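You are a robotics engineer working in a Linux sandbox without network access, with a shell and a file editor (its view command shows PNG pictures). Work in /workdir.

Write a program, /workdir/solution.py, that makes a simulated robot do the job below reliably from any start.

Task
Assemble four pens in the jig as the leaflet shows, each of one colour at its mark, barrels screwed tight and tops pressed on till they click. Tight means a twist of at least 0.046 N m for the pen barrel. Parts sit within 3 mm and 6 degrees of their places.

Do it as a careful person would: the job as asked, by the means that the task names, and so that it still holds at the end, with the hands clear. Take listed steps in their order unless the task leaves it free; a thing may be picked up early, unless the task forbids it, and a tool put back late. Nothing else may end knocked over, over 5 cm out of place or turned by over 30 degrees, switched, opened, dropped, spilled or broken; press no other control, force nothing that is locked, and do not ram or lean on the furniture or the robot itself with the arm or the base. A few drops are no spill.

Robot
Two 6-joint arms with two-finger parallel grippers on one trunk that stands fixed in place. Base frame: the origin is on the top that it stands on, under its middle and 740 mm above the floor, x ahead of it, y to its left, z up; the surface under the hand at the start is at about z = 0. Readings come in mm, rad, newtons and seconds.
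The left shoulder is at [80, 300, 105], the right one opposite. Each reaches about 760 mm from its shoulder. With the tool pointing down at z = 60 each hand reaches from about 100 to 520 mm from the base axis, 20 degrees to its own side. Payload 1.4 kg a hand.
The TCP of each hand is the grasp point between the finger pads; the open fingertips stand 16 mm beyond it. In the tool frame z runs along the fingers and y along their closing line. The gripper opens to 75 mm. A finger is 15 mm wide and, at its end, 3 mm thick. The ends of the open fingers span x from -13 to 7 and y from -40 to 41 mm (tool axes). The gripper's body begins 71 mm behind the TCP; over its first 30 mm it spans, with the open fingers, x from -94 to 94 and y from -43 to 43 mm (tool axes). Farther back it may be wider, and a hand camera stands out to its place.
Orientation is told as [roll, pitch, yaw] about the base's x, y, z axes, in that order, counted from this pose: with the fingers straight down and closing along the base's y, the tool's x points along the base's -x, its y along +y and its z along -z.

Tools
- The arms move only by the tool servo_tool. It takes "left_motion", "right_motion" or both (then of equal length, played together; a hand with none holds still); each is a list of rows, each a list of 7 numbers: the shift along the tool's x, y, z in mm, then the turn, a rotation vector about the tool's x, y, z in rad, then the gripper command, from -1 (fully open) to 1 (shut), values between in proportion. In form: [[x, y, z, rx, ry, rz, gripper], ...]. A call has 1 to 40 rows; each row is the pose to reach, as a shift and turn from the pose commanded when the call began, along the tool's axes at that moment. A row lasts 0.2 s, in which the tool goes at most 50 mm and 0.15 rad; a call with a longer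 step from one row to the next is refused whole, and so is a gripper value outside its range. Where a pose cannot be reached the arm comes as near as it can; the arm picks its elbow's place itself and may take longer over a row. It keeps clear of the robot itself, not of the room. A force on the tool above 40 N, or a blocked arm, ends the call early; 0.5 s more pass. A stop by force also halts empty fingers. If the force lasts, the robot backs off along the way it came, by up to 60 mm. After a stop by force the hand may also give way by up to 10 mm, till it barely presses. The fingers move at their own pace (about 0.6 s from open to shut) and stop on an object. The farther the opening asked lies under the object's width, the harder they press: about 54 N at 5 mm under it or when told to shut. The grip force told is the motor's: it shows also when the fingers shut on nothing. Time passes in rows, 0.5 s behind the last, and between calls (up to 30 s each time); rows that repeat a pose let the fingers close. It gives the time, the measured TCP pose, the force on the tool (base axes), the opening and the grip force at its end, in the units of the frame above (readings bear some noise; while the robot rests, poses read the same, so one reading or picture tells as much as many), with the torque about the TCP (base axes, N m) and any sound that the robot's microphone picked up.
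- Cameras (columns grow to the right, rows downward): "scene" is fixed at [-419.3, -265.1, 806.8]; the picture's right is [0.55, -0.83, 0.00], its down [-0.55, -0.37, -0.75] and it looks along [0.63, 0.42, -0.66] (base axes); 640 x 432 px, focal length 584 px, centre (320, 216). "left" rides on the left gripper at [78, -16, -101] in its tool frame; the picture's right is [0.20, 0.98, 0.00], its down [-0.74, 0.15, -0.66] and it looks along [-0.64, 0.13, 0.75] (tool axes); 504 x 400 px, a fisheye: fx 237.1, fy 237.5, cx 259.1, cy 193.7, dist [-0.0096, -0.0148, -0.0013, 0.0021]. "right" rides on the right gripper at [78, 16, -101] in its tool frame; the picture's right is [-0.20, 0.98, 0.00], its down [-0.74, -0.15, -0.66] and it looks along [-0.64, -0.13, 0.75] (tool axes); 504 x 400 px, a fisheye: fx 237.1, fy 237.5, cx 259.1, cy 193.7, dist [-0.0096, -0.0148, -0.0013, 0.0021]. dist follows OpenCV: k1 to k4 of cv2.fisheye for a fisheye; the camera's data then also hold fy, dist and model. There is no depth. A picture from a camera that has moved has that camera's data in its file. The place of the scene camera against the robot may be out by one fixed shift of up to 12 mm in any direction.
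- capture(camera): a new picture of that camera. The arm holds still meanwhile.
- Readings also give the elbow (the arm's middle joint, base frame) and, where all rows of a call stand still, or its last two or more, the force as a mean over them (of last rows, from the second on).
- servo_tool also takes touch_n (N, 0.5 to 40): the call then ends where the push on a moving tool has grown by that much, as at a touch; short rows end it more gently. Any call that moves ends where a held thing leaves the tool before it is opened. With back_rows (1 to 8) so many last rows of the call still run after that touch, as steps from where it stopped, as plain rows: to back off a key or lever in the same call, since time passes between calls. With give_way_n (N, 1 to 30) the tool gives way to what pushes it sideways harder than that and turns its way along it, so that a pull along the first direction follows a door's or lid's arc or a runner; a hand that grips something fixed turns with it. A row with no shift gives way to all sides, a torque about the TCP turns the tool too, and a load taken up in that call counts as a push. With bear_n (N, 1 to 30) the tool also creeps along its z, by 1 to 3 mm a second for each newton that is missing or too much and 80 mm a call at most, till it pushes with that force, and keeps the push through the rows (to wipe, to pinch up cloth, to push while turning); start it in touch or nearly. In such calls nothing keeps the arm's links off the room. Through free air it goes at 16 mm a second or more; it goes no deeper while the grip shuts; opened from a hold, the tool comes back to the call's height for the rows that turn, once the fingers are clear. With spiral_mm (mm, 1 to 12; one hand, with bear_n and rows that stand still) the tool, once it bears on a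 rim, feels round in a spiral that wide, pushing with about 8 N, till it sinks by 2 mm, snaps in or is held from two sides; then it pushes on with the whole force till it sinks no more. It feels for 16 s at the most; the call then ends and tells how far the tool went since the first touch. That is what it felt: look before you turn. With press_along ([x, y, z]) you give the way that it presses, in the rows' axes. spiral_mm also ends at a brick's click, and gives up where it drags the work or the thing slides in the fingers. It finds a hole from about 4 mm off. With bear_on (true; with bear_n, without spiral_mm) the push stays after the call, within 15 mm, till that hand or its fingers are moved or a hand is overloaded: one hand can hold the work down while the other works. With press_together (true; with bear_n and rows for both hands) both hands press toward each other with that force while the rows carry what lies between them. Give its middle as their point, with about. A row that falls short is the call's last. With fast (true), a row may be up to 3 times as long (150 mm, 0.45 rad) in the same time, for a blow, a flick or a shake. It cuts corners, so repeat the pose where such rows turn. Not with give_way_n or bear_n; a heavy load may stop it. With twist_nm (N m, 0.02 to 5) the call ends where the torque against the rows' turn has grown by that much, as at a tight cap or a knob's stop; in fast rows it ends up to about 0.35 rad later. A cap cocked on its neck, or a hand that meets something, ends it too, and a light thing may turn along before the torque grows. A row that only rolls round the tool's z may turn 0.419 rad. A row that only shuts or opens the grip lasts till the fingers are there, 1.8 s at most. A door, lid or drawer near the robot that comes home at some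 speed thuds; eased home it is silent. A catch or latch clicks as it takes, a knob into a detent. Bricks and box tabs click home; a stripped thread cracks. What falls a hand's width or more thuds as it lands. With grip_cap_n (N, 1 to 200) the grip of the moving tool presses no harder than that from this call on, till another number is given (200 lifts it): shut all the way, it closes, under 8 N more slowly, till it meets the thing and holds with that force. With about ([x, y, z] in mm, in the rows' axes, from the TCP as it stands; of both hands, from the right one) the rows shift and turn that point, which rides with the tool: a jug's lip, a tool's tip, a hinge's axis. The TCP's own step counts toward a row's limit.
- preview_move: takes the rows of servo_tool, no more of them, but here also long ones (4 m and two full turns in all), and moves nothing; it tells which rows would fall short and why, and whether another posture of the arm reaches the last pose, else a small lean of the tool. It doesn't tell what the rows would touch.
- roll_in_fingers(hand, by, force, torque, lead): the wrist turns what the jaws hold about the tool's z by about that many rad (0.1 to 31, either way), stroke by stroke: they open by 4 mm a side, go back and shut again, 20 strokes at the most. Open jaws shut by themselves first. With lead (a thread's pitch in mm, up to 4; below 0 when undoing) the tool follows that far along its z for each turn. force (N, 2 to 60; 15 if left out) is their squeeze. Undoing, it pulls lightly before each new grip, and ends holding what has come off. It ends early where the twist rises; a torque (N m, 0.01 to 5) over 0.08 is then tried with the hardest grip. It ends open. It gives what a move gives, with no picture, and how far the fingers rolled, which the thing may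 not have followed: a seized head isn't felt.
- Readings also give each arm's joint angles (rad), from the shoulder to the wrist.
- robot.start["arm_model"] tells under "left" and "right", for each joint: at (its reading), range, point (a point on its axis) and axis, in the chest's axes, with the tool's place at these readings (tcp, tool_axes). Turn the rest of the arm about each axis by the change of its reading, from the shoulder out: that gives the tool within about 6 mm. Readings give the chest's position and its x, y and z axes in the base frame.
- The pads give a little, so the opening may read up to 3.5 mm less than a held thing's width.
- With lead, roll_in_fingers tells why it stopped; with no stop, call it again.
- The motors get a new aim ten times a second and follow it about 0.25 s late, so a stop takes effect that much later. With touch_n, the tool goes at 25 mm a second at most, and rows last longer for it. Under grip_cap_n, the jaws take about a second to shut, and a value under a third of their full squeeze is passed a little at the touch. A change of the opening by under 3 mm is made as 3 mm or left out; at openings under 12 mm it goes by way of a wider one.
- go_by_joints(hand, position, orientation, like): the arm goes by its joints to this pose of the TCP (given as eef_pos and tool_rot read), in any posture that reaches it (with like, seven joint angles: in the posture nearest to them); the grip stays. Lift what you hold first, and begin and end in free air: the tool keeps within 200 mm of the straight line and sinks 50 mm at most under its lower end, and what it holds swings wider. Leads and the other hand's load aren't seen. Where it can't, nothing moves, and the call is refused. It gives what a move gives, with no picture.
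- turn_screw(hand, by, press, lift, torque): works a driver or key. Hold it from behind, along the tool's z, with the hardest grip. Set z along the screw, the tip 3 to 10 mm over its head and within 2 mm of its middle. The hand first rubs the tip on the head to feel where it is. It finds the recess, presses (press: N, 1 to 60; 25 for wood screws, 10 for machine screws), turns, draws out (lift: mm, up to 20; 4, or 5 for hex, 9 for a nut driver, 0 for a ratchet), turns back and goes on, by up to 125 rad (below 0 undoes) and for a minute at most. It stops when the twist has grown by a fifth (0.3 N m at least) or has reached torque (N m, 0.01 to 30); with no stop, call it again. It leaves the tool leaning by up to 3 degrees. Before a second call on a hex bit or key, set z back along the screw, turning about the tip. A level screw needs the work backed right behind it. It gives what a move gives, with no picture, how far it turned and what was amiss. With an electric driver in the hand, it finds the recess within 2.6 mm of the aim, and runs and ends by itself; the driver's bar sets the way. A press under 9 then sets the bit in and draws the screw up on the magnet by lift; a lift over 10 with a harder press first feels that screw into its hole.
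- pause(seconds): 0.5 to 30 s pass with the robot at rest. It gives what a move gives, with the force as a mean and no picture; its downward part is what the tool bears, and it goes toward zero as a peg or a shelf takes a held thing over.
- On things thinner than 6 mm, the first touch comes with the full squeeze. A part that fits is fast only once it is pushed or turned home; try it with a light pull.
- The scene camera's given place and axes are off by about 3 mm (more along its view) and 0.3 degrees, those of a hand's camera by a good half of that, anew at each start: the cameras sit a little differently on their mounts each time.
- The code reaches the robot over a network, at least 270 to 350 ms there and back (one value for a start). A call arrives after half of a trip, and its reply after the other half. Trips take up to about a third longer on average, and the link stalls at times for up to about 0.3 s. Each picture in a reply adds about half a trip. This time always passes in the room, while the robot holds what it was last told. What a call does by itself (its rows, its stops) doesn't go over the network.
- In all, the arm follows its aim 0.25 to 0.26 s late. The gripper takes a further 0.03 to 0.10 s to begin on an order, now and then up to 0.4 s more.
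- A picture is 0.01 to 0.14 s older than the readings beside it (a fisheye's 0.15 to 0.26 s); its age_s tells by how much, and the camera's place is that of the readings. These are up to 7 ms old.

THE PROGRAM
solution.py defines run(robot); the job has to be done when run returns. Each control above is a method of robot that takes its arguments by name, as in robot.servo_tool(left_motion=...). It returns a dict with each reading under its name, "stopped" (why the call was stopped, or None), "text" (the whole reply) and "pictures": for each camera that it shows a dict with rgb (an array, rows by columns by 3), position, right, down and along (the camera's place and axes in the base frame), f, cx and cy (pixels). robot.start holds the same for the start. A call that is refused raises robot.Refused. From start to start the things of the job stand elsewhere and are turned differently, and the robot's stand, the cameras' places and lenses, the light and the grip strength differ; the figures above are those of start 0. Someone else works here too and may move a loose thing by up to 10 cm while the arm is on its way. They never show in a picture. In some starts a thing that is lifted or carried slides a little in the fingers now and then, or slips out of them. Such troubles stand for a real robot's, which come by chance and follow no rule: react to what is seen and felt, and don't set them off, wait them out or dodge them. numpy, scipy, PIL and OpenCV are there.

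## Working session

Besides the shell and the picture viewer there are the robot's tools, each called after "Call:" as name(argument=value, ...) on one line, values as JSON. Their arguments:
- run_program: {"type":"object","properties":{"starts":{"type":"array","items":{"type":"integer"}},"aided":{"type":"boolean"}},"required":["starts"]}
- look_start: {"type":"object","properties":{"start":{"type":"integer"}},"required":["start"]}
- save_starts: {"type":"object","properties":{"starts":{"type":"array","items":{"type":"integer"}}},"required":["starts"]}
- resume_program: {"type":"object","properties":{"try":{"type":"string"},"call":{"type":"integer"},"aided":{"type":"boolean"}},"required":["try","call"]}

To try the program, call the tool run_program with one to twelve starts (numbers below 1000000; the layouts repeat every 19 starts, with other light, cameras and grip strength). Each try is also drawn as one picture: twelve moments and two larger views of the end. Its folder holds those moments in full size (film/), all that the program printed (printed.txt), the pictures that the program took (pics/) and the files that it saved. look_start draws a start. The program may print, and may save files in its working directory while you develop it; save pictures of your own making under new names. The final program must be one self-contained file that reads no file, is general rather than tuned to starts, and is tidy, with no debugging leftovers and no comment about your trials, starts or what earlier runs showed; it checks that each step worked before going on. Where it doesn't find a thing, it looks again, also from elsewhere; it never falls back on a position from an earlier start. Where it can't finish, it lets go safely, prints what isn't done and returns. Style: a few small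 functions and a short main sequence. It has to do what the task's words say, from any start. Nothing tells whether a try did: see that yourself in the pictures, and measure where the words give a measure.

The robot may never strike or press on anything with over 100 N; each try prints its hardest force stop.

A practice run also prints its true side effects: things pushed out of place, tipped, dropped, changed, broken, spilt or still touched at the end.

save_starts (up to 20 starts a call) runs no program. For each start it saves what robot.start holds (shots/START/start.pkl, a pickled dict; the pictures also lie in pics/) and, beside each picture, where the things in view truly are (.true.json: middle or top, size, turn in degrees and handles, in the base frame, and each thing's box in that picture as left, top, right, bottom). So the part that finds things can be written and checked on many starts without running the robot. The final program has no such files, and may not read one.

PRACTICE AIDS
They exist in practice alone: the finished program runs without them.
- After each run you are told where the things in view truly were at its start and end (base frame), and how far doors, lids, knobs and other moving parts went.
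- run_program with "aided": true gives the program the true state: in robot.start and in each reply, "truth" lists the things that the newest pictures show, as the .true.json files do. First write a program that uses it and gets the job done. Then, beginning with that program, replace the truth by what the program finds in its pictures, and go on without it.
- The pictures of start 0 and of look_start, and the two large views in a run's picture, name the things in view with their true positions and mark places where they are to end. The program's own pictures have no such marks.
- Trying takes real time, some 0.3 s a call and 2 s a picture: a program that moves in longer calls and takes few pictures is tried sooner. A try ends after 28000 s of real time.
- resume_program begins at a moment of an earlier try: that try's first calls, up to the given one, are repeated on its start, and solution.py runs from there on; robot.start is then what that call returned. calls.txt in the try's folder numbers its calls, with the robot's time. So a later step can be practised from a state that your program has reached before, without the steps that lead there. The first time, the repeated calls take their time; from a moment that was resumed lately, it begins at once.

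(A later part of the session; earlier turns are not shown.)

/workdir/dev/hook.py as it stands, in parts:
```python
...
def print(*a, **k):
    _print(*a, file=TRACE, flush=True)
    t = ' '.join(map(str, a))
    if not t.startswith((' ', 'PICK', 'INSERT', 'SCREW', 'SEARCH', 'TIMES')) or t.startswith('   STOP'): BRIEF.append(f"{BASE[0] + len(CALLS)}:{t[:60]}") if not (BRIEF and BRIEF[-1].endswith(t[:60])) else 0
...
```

View /workdir/runs/040_start605/film.png

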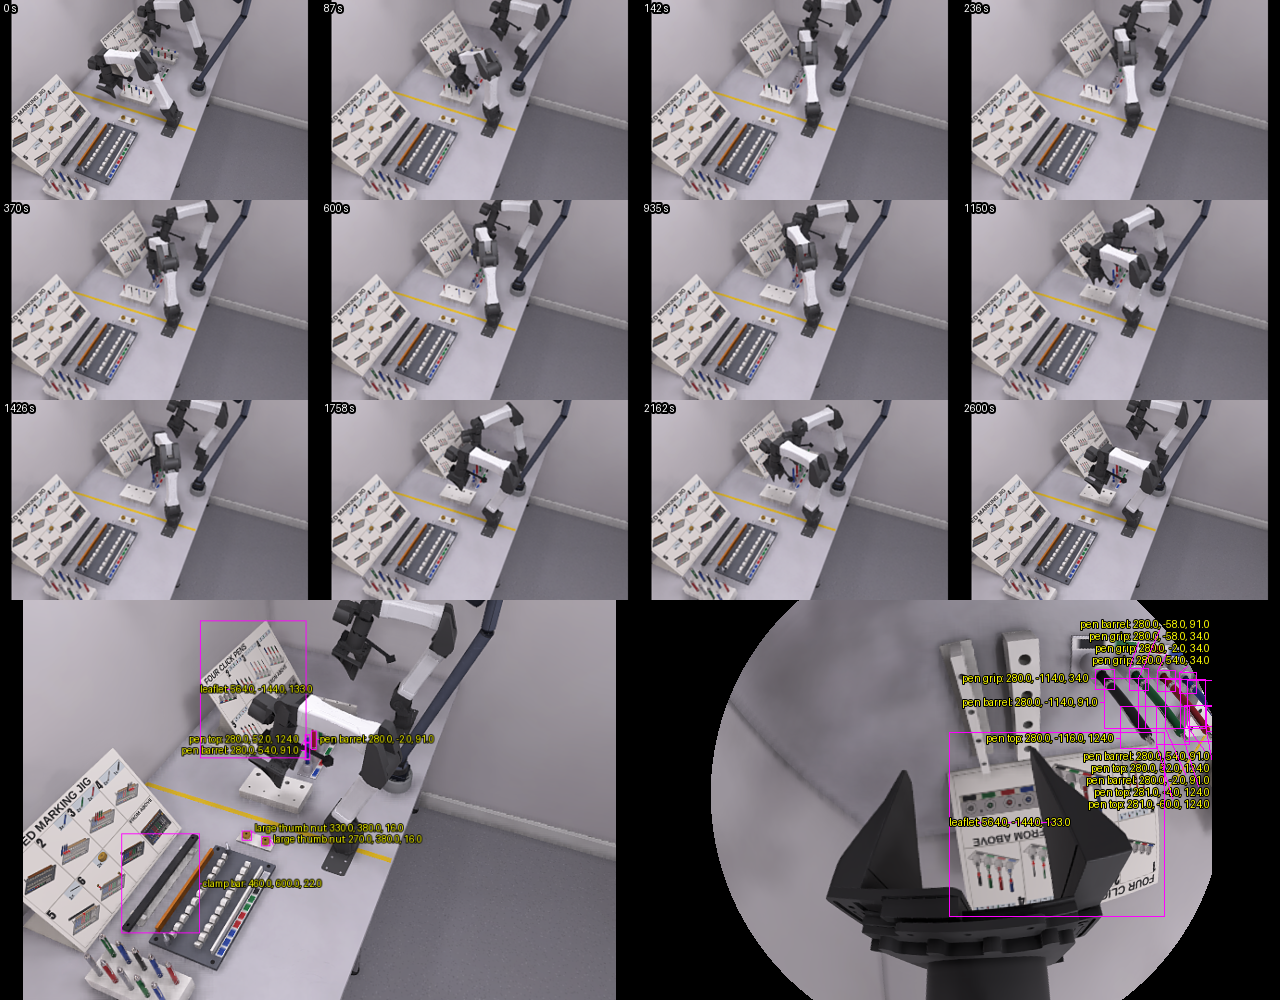

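View /tmp/end.png

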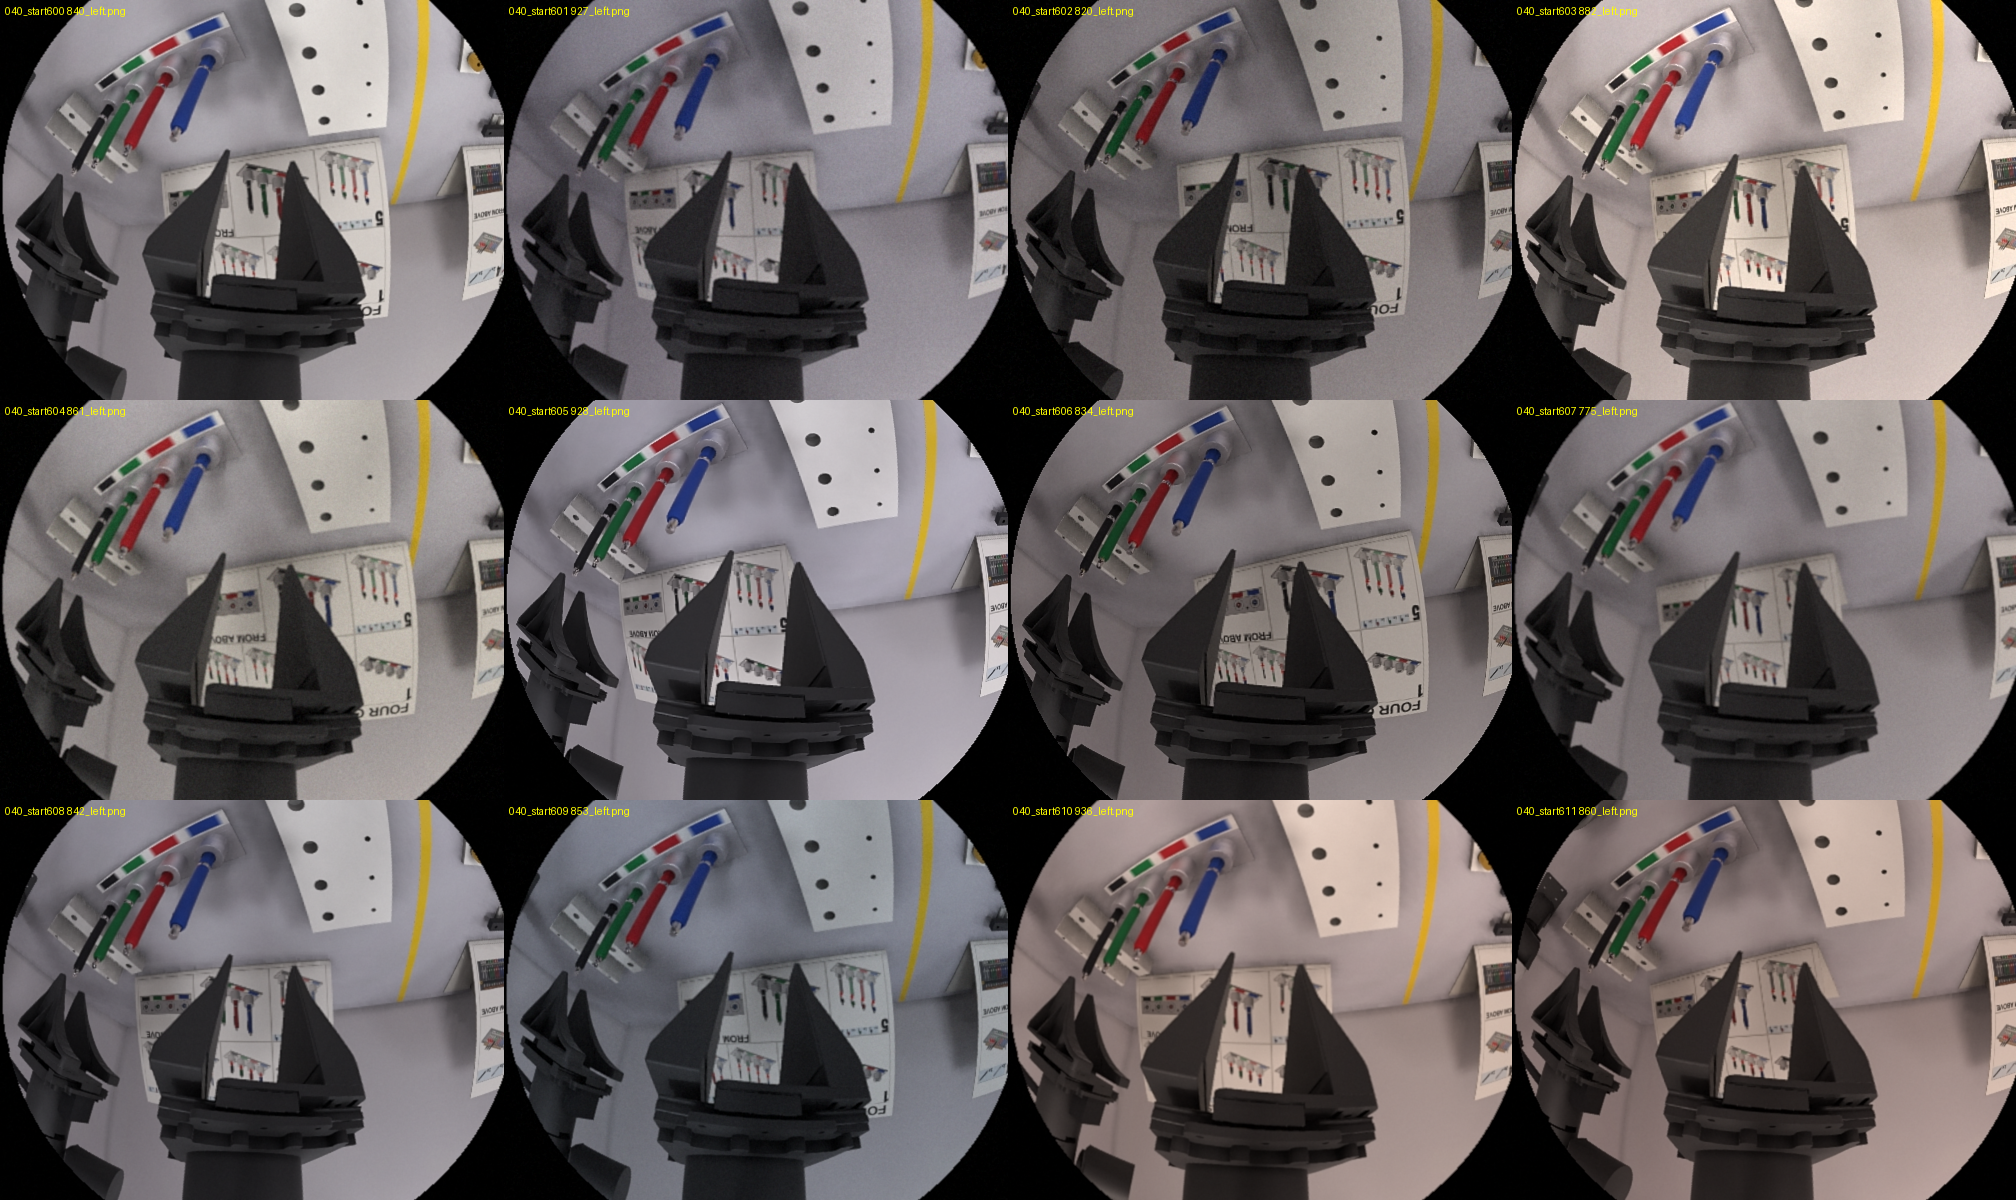

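```bash
cd /workdir/runs/040_start605; awk '$2>380 && $2<800' calls.txt | awk '{printf "%s:%s%s ", $1, int($2), substr($4,1,1)} END{print ""}'; ls pics | grep png | sed -n 40,105p | tr '\n' ' '
```

```text
129:381s 130:384s 131:388s 132:392s 133:398s 134:404s 135:413s 136:421s 137:423s 138:425s 139:427s 140:427c 141:428c 142:435s 143:440s 144:441s 145:441c 146:449s 147:449c 148:456s 149:456c 150:461s 151:464s 152:465s 153:470s 154:472s 155:478s 156:479s 157:481s 158:482c 159:482c 160:490s 161:496s 162:502s 163:502c 164:502c 165:507s 166:510s 167:514s 168:516s 169:518s 170:518c 171:519c 172:525s 173:532s 174:534s 175:534c 176:542s 177:542c 178:545s 179:548s 180:550s 181:555s 182:557s 183:559s 184:561s 185:561c 186:562c 187:569s 188:569c 189:570c 190:574s 191:583s 192:589s 193:591s 194:593s 195:598s 196:600s 197:602s 198:602c 199:602c 200:605s 201:608s 202:610s 203:617s 204:618c 205:618c 206:628s 207:629s 208:629c 209:631s 210:636s 211:641s 212:641c 213:645s 214:645c 215:647s 216:650s 217:650c 218:653s 219:653c 220:656s 221:656c 222:660s 223:663s 224:667s 225:668c 226:670s 227:674s 228:679s 229:679c 230:681s 231:683s 232:683c 233:688s 234:690s 235:694s 236:695p 237:695p 238:696p 239:696p 240:702s 241:704s 242:704c 243:711s 244:712c 245:716s 246:719s 247:722s 248:725s 249:732s 250:734s 251:737s 252:737c 253:737c 254:745s 255:751s 256:751c 257:752c 258:757s 259:759s 260:764s 261:765s 262:767s 263:768c 264:768c 265:778s 266:779s 267:779c 268:787s 269:787c 270:794s 271:794c 
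132_right.png 137_left.png 139_left.png 142_left.png 144_left.png 152_left.png 153_right.png 157_left.png 158_right.png 174_left.png 175_right.png 179_left.png 182_left.png 184_left.png 194_left.png 195_right.png 199_left.png 200_right.png 207_right.png 208_left.png 213_left.png 215_left.png 223_left.png 224_right.png 227_left.png 228_right.png 238_right.png 239_left.png 244_right.png 245_left.png 248_right.png 253_right.png 255_right.png 258_right.png 260_right.png 262_right.png 266_left.png 271_right.png 274_right.png 284_right.png 287_right.png 295_right.png 296_left.png 300_right.png 301_left.png 307_right.png 308_left.png 311_left.png 313_left.png 316_left.png 318_left.png 320_left.png 322_left.png 324_left.png 334_left.png 335_right.png 339_left.png 340_right.png 342_left.png 343_right.png 350_left.png 351_right.png 355_left.png 357_left.png 364_left.png 365_right.png 
```

```bash
cd /workdir/runs/040_start605; python3 - <<'EOF'
import cv2,numpy as np
N=['223_left','224_right','227_left','228_right','238_right','239_left','244_right','245_left','248_right','253_right','255_right','258_right','260_right','262_right','266_left','271_right','274_right','284_right','287_right','295_right','296_left','300_right','307_right','308_left']
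T=[]
for n in N:
    im=cv2.imread(f'pics/{n}.png'); im=cv2.resize(im[:300],None,fx=0.8,fy=0.8,interpolation=cv2.INTER_AREA); cv2.putText(im,n,(4,16),0,0.55,(0,255,255),1); T.append(im)
cv2.imwrite('/tmp/ep.png',np.vstack([np.hstack(T[k:k+4]) for k in range(0,24,4)]))
EOF
```

```text
(no output)
```

View /tmp/ep.png

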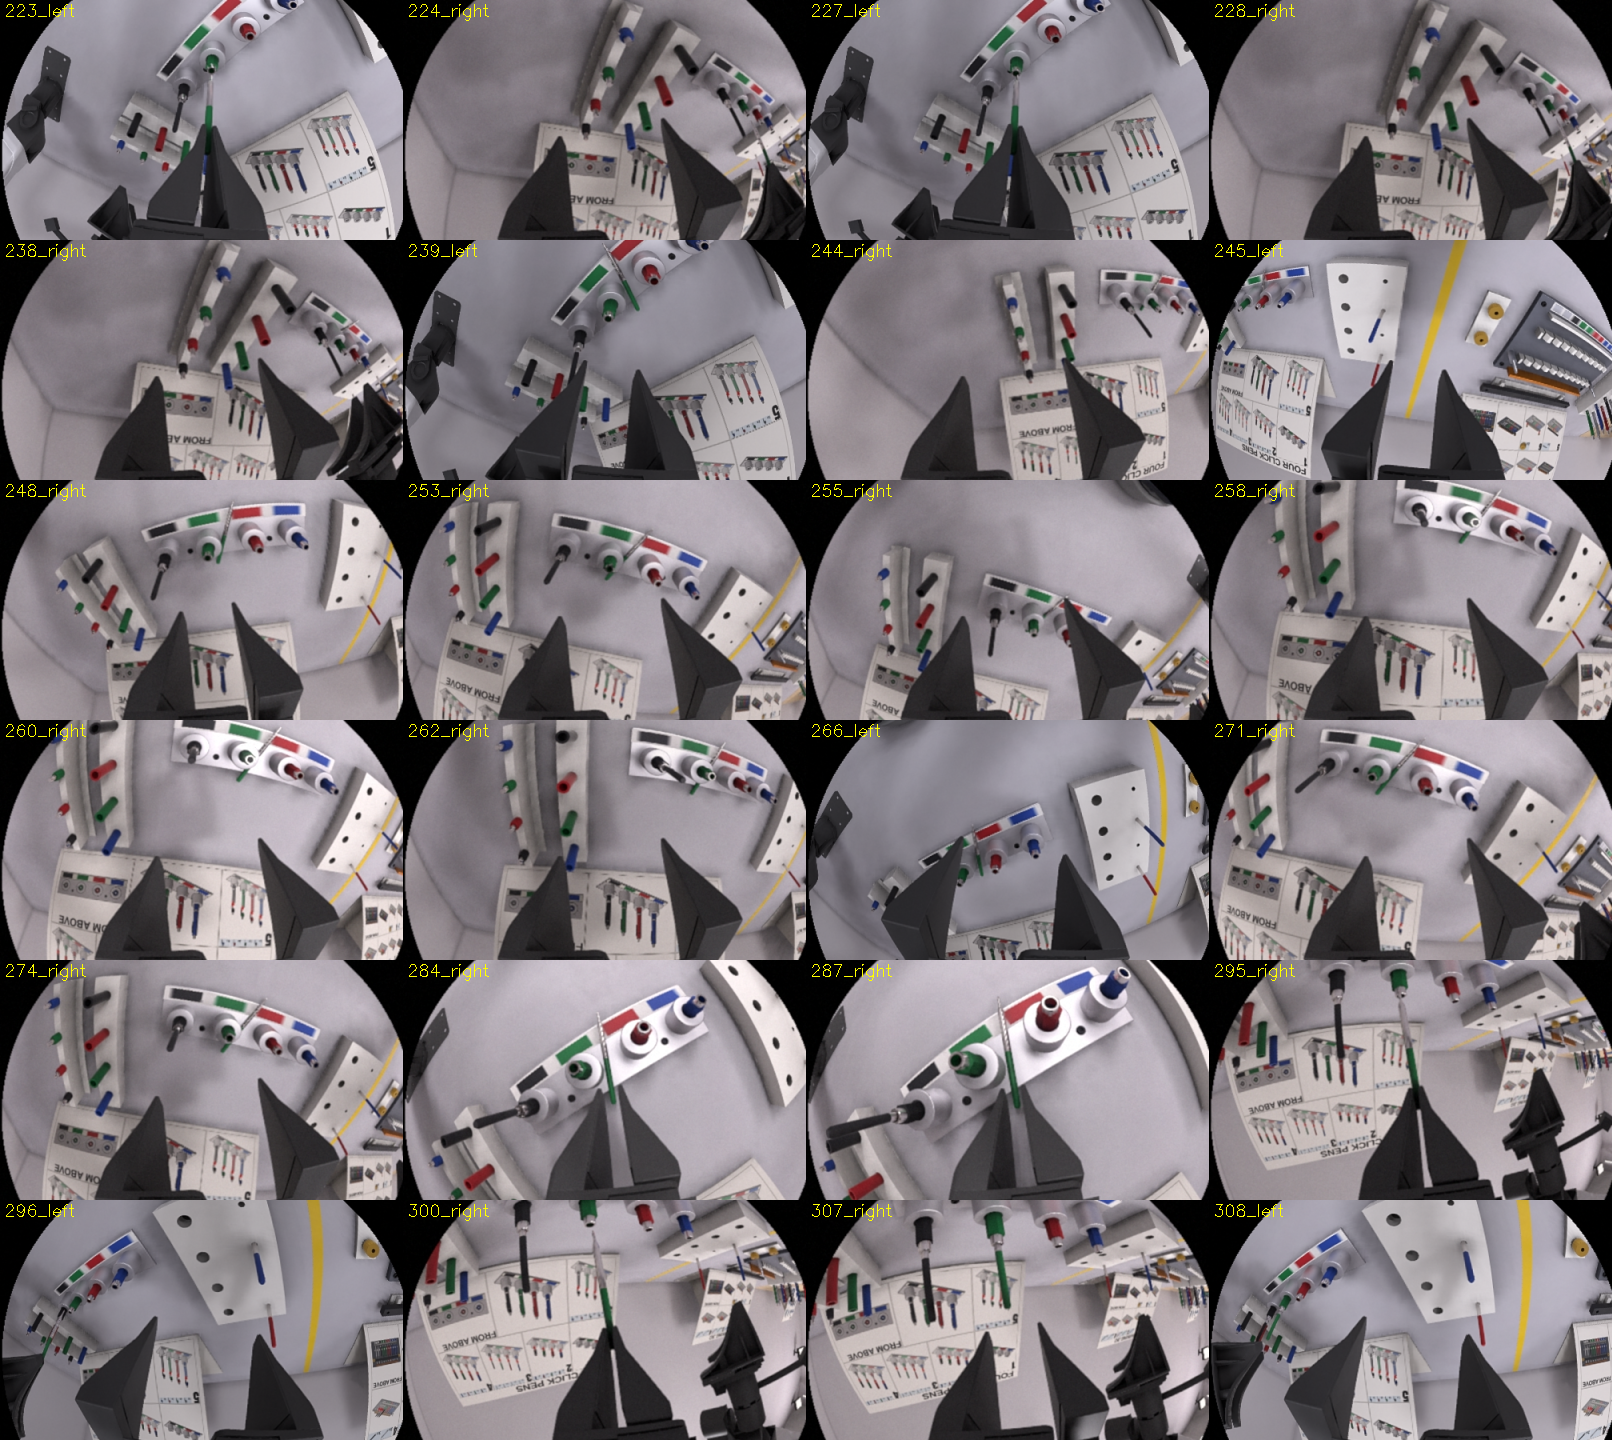

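```bash
cd /workdir/runs/040_start605; python3 - <<'EOF'
import cv2,numpy as np,json
N=[('199_left',(200,30)),('223_left',(200,30)),('227_left',(200,30)),('200_right',(370,60)),('224_right',(370,60)),('228_right',(370,60))]
T=[]
for n,(x,y) in N:
    im=cv2.imread(f'pics/{n}.png')[y:y+150,x:x+130]; im=cv2.resize(im,None,fx=4.5,fy=4.5,interpolation=cv2.INTER_CUBIC); cv2.putText(im,n,(4,16),0,0.55,(0,255,255),1); T.append(im)
cv2.imwrite('/tmp/ep.png',np.vstack([np.hstack(T[k:k+3]) for k in (0,3)]))
EOF
sed -n 178,200p calls.txt | tr '\n' ';'
```

```text
178 545.6 s servo_tool;179 548.0 s servo_tool;180 550.9 s servo_tool;181 555.7 s servo_tool;182 557.5 s servo_tool;183 559.1 s servo_tool;184 561.5 s servo_tool;185 561.8 s capture;186 562.3 s capture;187 569.4 s servo_tool;188 569.7 s capture;189 570.2 s capture;190 574.8 s servo_tool;191 583.6 s servo_tool;192 589.3 s servo_tool;193 591.3 s servo_tool;194 593.9 s servo_tool;195 598.5 s servo_tool;196 600.1 s servo_tool;197 602.1 s servo_tool;198 602.4 s capture;199 602.9 s capture;200 605.5 s servo_tool;
```

View /tmp/ep.png

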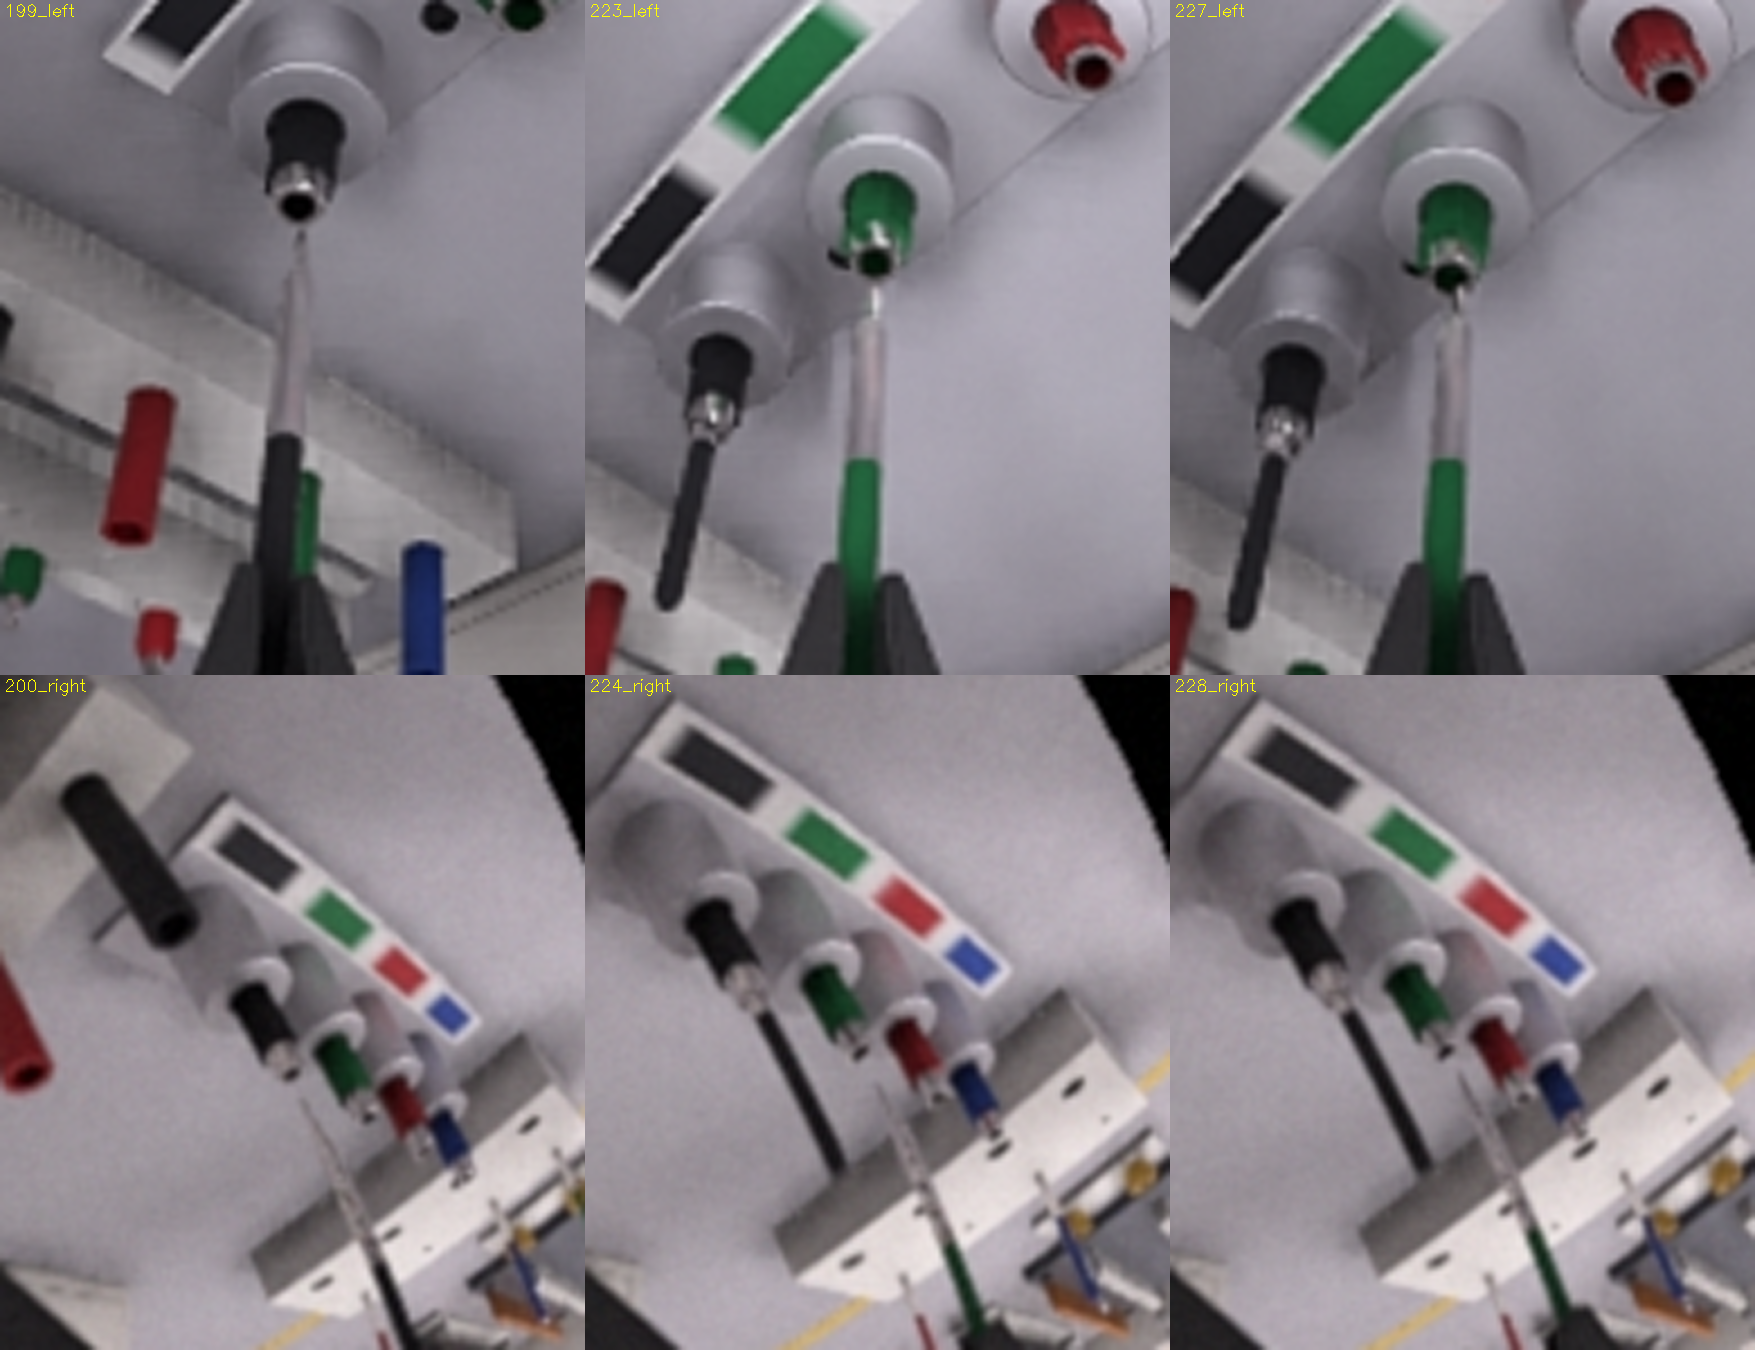

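```bash
cd /workdir; cat > solution.py <<'EOF'
import cv2
def run(robot):
    s = robot.start
    print(s['left_eef_pos'], s['left_tool_rot'], s['left_wrist_force'], s['left_grip_width'], s.get('text', '')[-300:])
    for cam in ('left', 'right'):
        d = robot.capture(camera=cam)
        cv2.imwrite(f'at_{cam}.png', d['pictures'][cam]['rgb'][..., ::-1])
        print([(t['name'], t['centre'], t['tilt'], t['yaw']) for t in d.get('truth') or [] if ('refill' in t['name'] or 'grip' in t['name']) and abs(t['centre'][1] + 58) < 25])
EOF
```

```text
(no output)
```

Call:
resume_program(try="040_start605", call=195, aided=true)

```text
start 605: the program ran to its end; ended at 600 s after 2 calls; force stops 0; side effects: refill green is still touched; picture: runs/041_start605/film.png
truly, at the start (base frame, mm): pen grip middle [355.0, 155.0, 33.0], turned -90.0 degrees; ink refill middle [304.0, 214.0, 52.0], turned -90.0 degrees; pen grip middle [255.0, 155.0, 33.0], turned -80.0 degrees; ink refill middle [404.0, 214.0, 52.0], turned -90.0 degrees; pen grip middle [405.0, 155.0, 33.0], turned -70.0 degrees; ink refill middle [254.0, 214.0, 52.0], turned -90.0 degrees; pen grip middle [305.0, 155.0, 33.0], turned -60.0 degrees; ink refill middle [354.0, 214.0, 52.0], turned -90.0 degrees; pen barrel middle [405.0, -210.0, 38.0], turned -90.0 degrees; pen top middle [255.0, -282.0, 42.0], turned -90.0 degrees; pen barrel middle [305.0, -210.0, 38.0], turned -90.0 degrees; pen top middle [355.0, -282.0, 42.0], turned -90.0 degrees; pen barrel middle [355.0, -210.0, 38.0], turned -90.0 degrees; pen top middle [305.0, -282.0, 42.0], turned -90.0 degrees; pen barrel middle [255.0, -210.0, 38.0], turned -90.0 degrees; pen top middle [405.0, -282.0, 42.0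], turned -90.0 degrees
truly, at the end (base frame, mm): pen grip middle [280.0, 54.0, 34.0], turned -148.0 degrees; ink refill middle [304.0, 214.0, 52.0], turned -90.0 degrees; pen grip middle [280.0, -2.0, 34.0], turned -92.0 degrees; ink refill middle [404.0, 214.0, 52.0], turned -90.0 degrees; pen grip middle [280.0, -58.0, 34.0], turned -90.0 degrees; ink refill middle [277.0, -43.0, 72.0], turned -135.0 degrees; pen grip middle [280.0, -114.0, 34.0], turned -90.0 degrees; ink refill middle [281.0, -114.0, 67.0], turned -123.0 degrees; pen barrel middle [405.0, -210.0, 38.0], turned -90.0 degrees; pen top middle [255.0, -282.0, 42.0], turned -90.0 degrees; pen barrel middle [305.0, -210.0, 38.0], turned -90.0 degrees; pen top middle [355.0, -282.0, 42.0], turned -90.0 degrees; pen barrel middle [355.0, -210.0, 38.0], turned -90.0 degrees; pen top middle [305.0, -282.0, 42.0], turned -90.0 degrees; pen barrel middle [255.0, -210.0, 38.0], turned -90.0 degrees; pen top middle [405.0, -282.0, 42.0], turned -90.0 degrees
[276.3, -63.7, 117.2] [-0.012, -0.307, -1.002] [-4.7, 6.1, -4.6] 4.8 dth: 75.1
right_gripper_force: 0.1
right_joint angles: [0.024, -0.26, 0.0, 1.939, 1.166, 1.426, -0.476]
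right_elbow: [12.0, -301.0, 360.1]
left joints allow a turn about the tool's z of: [2.094, -2.094]
chest position: [0.1, 0.1, 104.8]
chest axes: [[1.0, 0.0, 0.0], [0.0, 1.0, 0.0], [0.0, 0.0, 1.0]]
[('pen grip', [280.0, -58.0, 34.0], 3, -90.0), ('ink refill', [277.0, -43.0, 72.0], 25, -135.0)]
[('pen grip', [280.0, -58.0, 34.0], 3, -90.0), ('ink refill', [277.0, -43.0, 72.0], 25, -135.0)]
```

Call:
resume_program(try="040_start605", call=190, aided=true)

```text
start 605: the program ran to its end; ended at 576 s after 2 calls; force stops 0; side effects: refill green is still touched; picture: runs/042_start605/film.png
truly, at the start (base frame, mm): pen grip middle [355.0, 155.0, 33.0], turned -90.0 degrees; ink refill middle [304.0, 214.0, 52.0], turned -90.0 degrees; pen grip middle [255.0, 155.0, 33.0], turned -80.0 degrees; ink refill middle [404.0, 214.0, 52.0], turned -90.0 degrees; pen grip middle [405.0, 155.0, 33.0], turned -70.0 degrees; ink refill middle [254.0, 214.0, 52.0], turned -90.0 degrees; pen grip middle [305.0, 155.0, 33.0], turned -60.0 degrees; ink refill middle [354.0, 214.0, 52.0], turned -90.0 degrees; pen barrel middle [405.0, -210.0, 38.0], turned -90.0 degrees; pen top middle [255.0, -282.0, 42.0], turned -90.0 degrees; pen barrel middle [305.0, -210.0, 38.0], turned -90.0 degrees; pen top middle [355.0, -282.0, 42.0], turned -90.0 degrees; pen barrel middle [355.0, -210.0, 38.0], turned -90.0 degrees; pen top middle [305.0, -282.0, 42.0], turned -90.0 degrees; pen barrel middle [255.0, -210.0, 38.0], turned -90.0 degrees; pen top middle [405.0, -282.0, 42.0], turned -90.0 degrees
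truly, at the end (base frame, mm): pen grip middle [280.0, 54.0, 34.0], turned -148.0 degrees; ink refill middle [304.0, 214.0, 52.0], turned -90.0 degrees; pen grip middle [280.0, -2.0, 34.0], turned -92.0 degrees; ink refill middle [404.0, 214.0, 52.0], turned -90.0 degrees; pen grip middle [280.0, -58.0, 34.0], turned -93.0 degrees; ink refill middle [280.0, -55.0, 113.0], turned -119.0 degrees; pen grip middle [280.0, -114.0, 34.0], turned -90.0 degrees; ink refill middle [281.0, -114.0, 67.0], turned -123.0 degrees; pen barrel middle [405.0, -210.0, 38.0], turned -90.0 degrees; pen top middle [255.0, -282.0, 42.0], turned -90.0 degrees; pen barrel middle [305.0, -210.0, 38.0], turned -90.0 degrees; pen top middle [355.0, -282.0, 42.0], turned -90.0 degrees; pen barrel middle [355.0, -210.0, 38.0], turned -90.0 degrees; pen top middle [305.0, -282.0, 42.0], turned -90.0 degrees; pen barrel middle [255.0, -210.0, 38.0], turned -90.0 degrees; pen top middle [405.0, -282.0, 42.0], turned -90.0 degrees
[273.3, -60.3, 163.7] [-0.026, -0.3, -0.995] [0.7, -3.2, 4.2] 4.8 th: 75.1
right_gripper_force: 0.1
right_joint angles: [0.024, -0.262, 0.0, 1.941, 1.166, 1.426, -0.476]
right_elbow: [12.0, -301.0, 360.1]
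left joints allow a turn about the tool's z of: [2.094, -2.094]
chest position: [0.1, 0.1, 104.8]
chest axes: [[1.0, 0.0, 0.0], [0.0, 1.0, 0.0], [0.0, 0.0, 1.0]]
[('pen grip', [280.0, -58.0, 34.0], 0, -94.0), ('ink refill', [280.0, -55.0, 113.0], 0, -119.0)]
[('pen grip', [280.0, -58.0, 34.0], 0, -94.0), ('ink refill', [280.0, -55.0, 113.0], 0, -119.0)]
```

Call:
resume_program(try="040_start605", call=193, aided=true)

```text
start 605: the program ran to its end; ended at 592 s after 2 calls; force stops 0; side effects: refill green is still touched; picture: runs/043_start605/film.png
truly, at the start (base frame, mm): pen grip middle [355.0, 155.0, 33.0], turned -90.0 degrees; ink refill middle [304.0, 214.0, 52.0], turned -90.0 degrees; pen grip middle [255.0, 155.0, 33.0], turned -80.0 degrees; ink refill middle [404.0, 214.0, 52.0], turned -90.0 degrees; pen grip middle [405.0, 155.0, 33.0], turned -70.0 degrees; ink refill middle [254.0, 214.0, 52.0], turned -90.0 degrees; pen grip middle [305.0, 155.0, 33.0], turned -60.0 degrees; ink refill middle [354.0, 214.0, 52.0], turned -90.0 degrees; pen barrel middle [405.0, -210.0, 38.0], turned -90.0 degrees; pen top middle [255.0, -282.0, 42.0], turned -90.0 degrees; pen barrel middle [305.0, -210.0, 38.0], turned -90.0 degrees; pen top middle [355.0, -282.0, 42.0], turned -90.0 degrees; pen barrel middle [355.0, -210.0, 38.0], turned -90.0 degrees; pen top middle [305.0, -282.0, 42.0], turned -90.0 degrees; pen barrel middle [255.0, -210.0, 38.0], turned -90.0 degrees; pen top middle [405.0, -282.0, 42.0], turned -90.0 degrees
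truly, at the end (base frame, mm): pen grip middle [280.0, 54.0, 34.0], turned -148.0 degrees; ink refill middle [304.0, 214.0, 52.0], turned -90.0 degrees; pen grip middle [280.0, -2.0, 34.0], turned -92.0 degrees; ink refill middle [404.0, 214.0, 52.0], turned -90.0 degrees; pen grip middle [280.0, -58.0, 34.0], turned -90.0 degrees; ink refill middle [283.0, -56.0, 105.0], turned -120.0 degrees; pen grip middle [280.0, -114.0, 34.0], turned -90.0 degrees; ink refill middle [281.0, -114.0, 67.0], turned -123.0 degrees; pen barrel middle [405.0, -210.0, 38.0], turned -90.0 degrees; pen top middle [255.0, -282.0, 42.0], turned -90.0 degrees; pen barrel middle [305.0, -210.0, 38.0], turned -90.0 degrees; pen top middle [355.0, -282.0, 42.0], turned -90.0 degrees; pen barrel middle [355.0, -210.0, 38.0], turned -90.0 degrees; pen top middle [305.0, -282.0, 42.0], turned -90.0 degrees; pen barrel middle [255.0, -210.0, 38.0], turned -90.0 degrees; pen top middle [405.0, -282.0, 42.0], turned -90.0 degrees
[276.3, -61.8, 156.5] [-0.016, -0.293, -1.0] [0.7, -3.2, 0.8] 4.8 dth: 75.1
right_gripper_force: 0.1
right_joint angles: [0.024, -0.26, 0.0, 1.939, 1.166, 1.426, -0.476]
right_elbow: [12.0, -301.0, 360.1]
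left joints allow a turn about the tool's z of: [2.094, -2.094]
chest position: [0.1, 0.1, 104.8]
chest axes: [[1.0, 0.0, 0.0], [0.0, 1.0, 0.0], [0.0, 0.0, 1.0]]
[('pen grip', [280.0, -58.0, 34.0], 4, -90.0), ('ink refill', [283.0, -56.0, 105.0], 1, -120.0)]
[('pen grip', [280.0, -58.0, 34.0], 4, -90.0), ('ink refill', [283.0, -56.0, 105.0], 1, -120.0)]
```

```bash
cd /workdir; cp dev/solution_040.py solution.py; ls runs | tail -4; python3 - <<'EOF'
import cv2,numpy as np,glob
D=sorted(glob.glob('/workdir/runs/04[1-3]*')); D=[D[1],D[2],D[0]]
R=[]
for cam,(x,y) in (('left',(200,30)),('right',(370,60))):
    T=[]
    for d in D:
        im=cv2.imread(f'{d}/at_{cam}.png')[y:y+150,x:x+130]; im=cv2.resize(im,None,fx=4,fy=4,interpolation=cv2.INTER_CUBIC); cv2.putText(im,d[-12:],(4,16),0,0.55,(0,255,255),1); T.append(im)
    R.append(np.hstack(T))
cv2.imwrite('/tmp/ep.png',np.vstack(R))
EOF
```

```text
040_start611
041_start605
042_start605
043_start605
```

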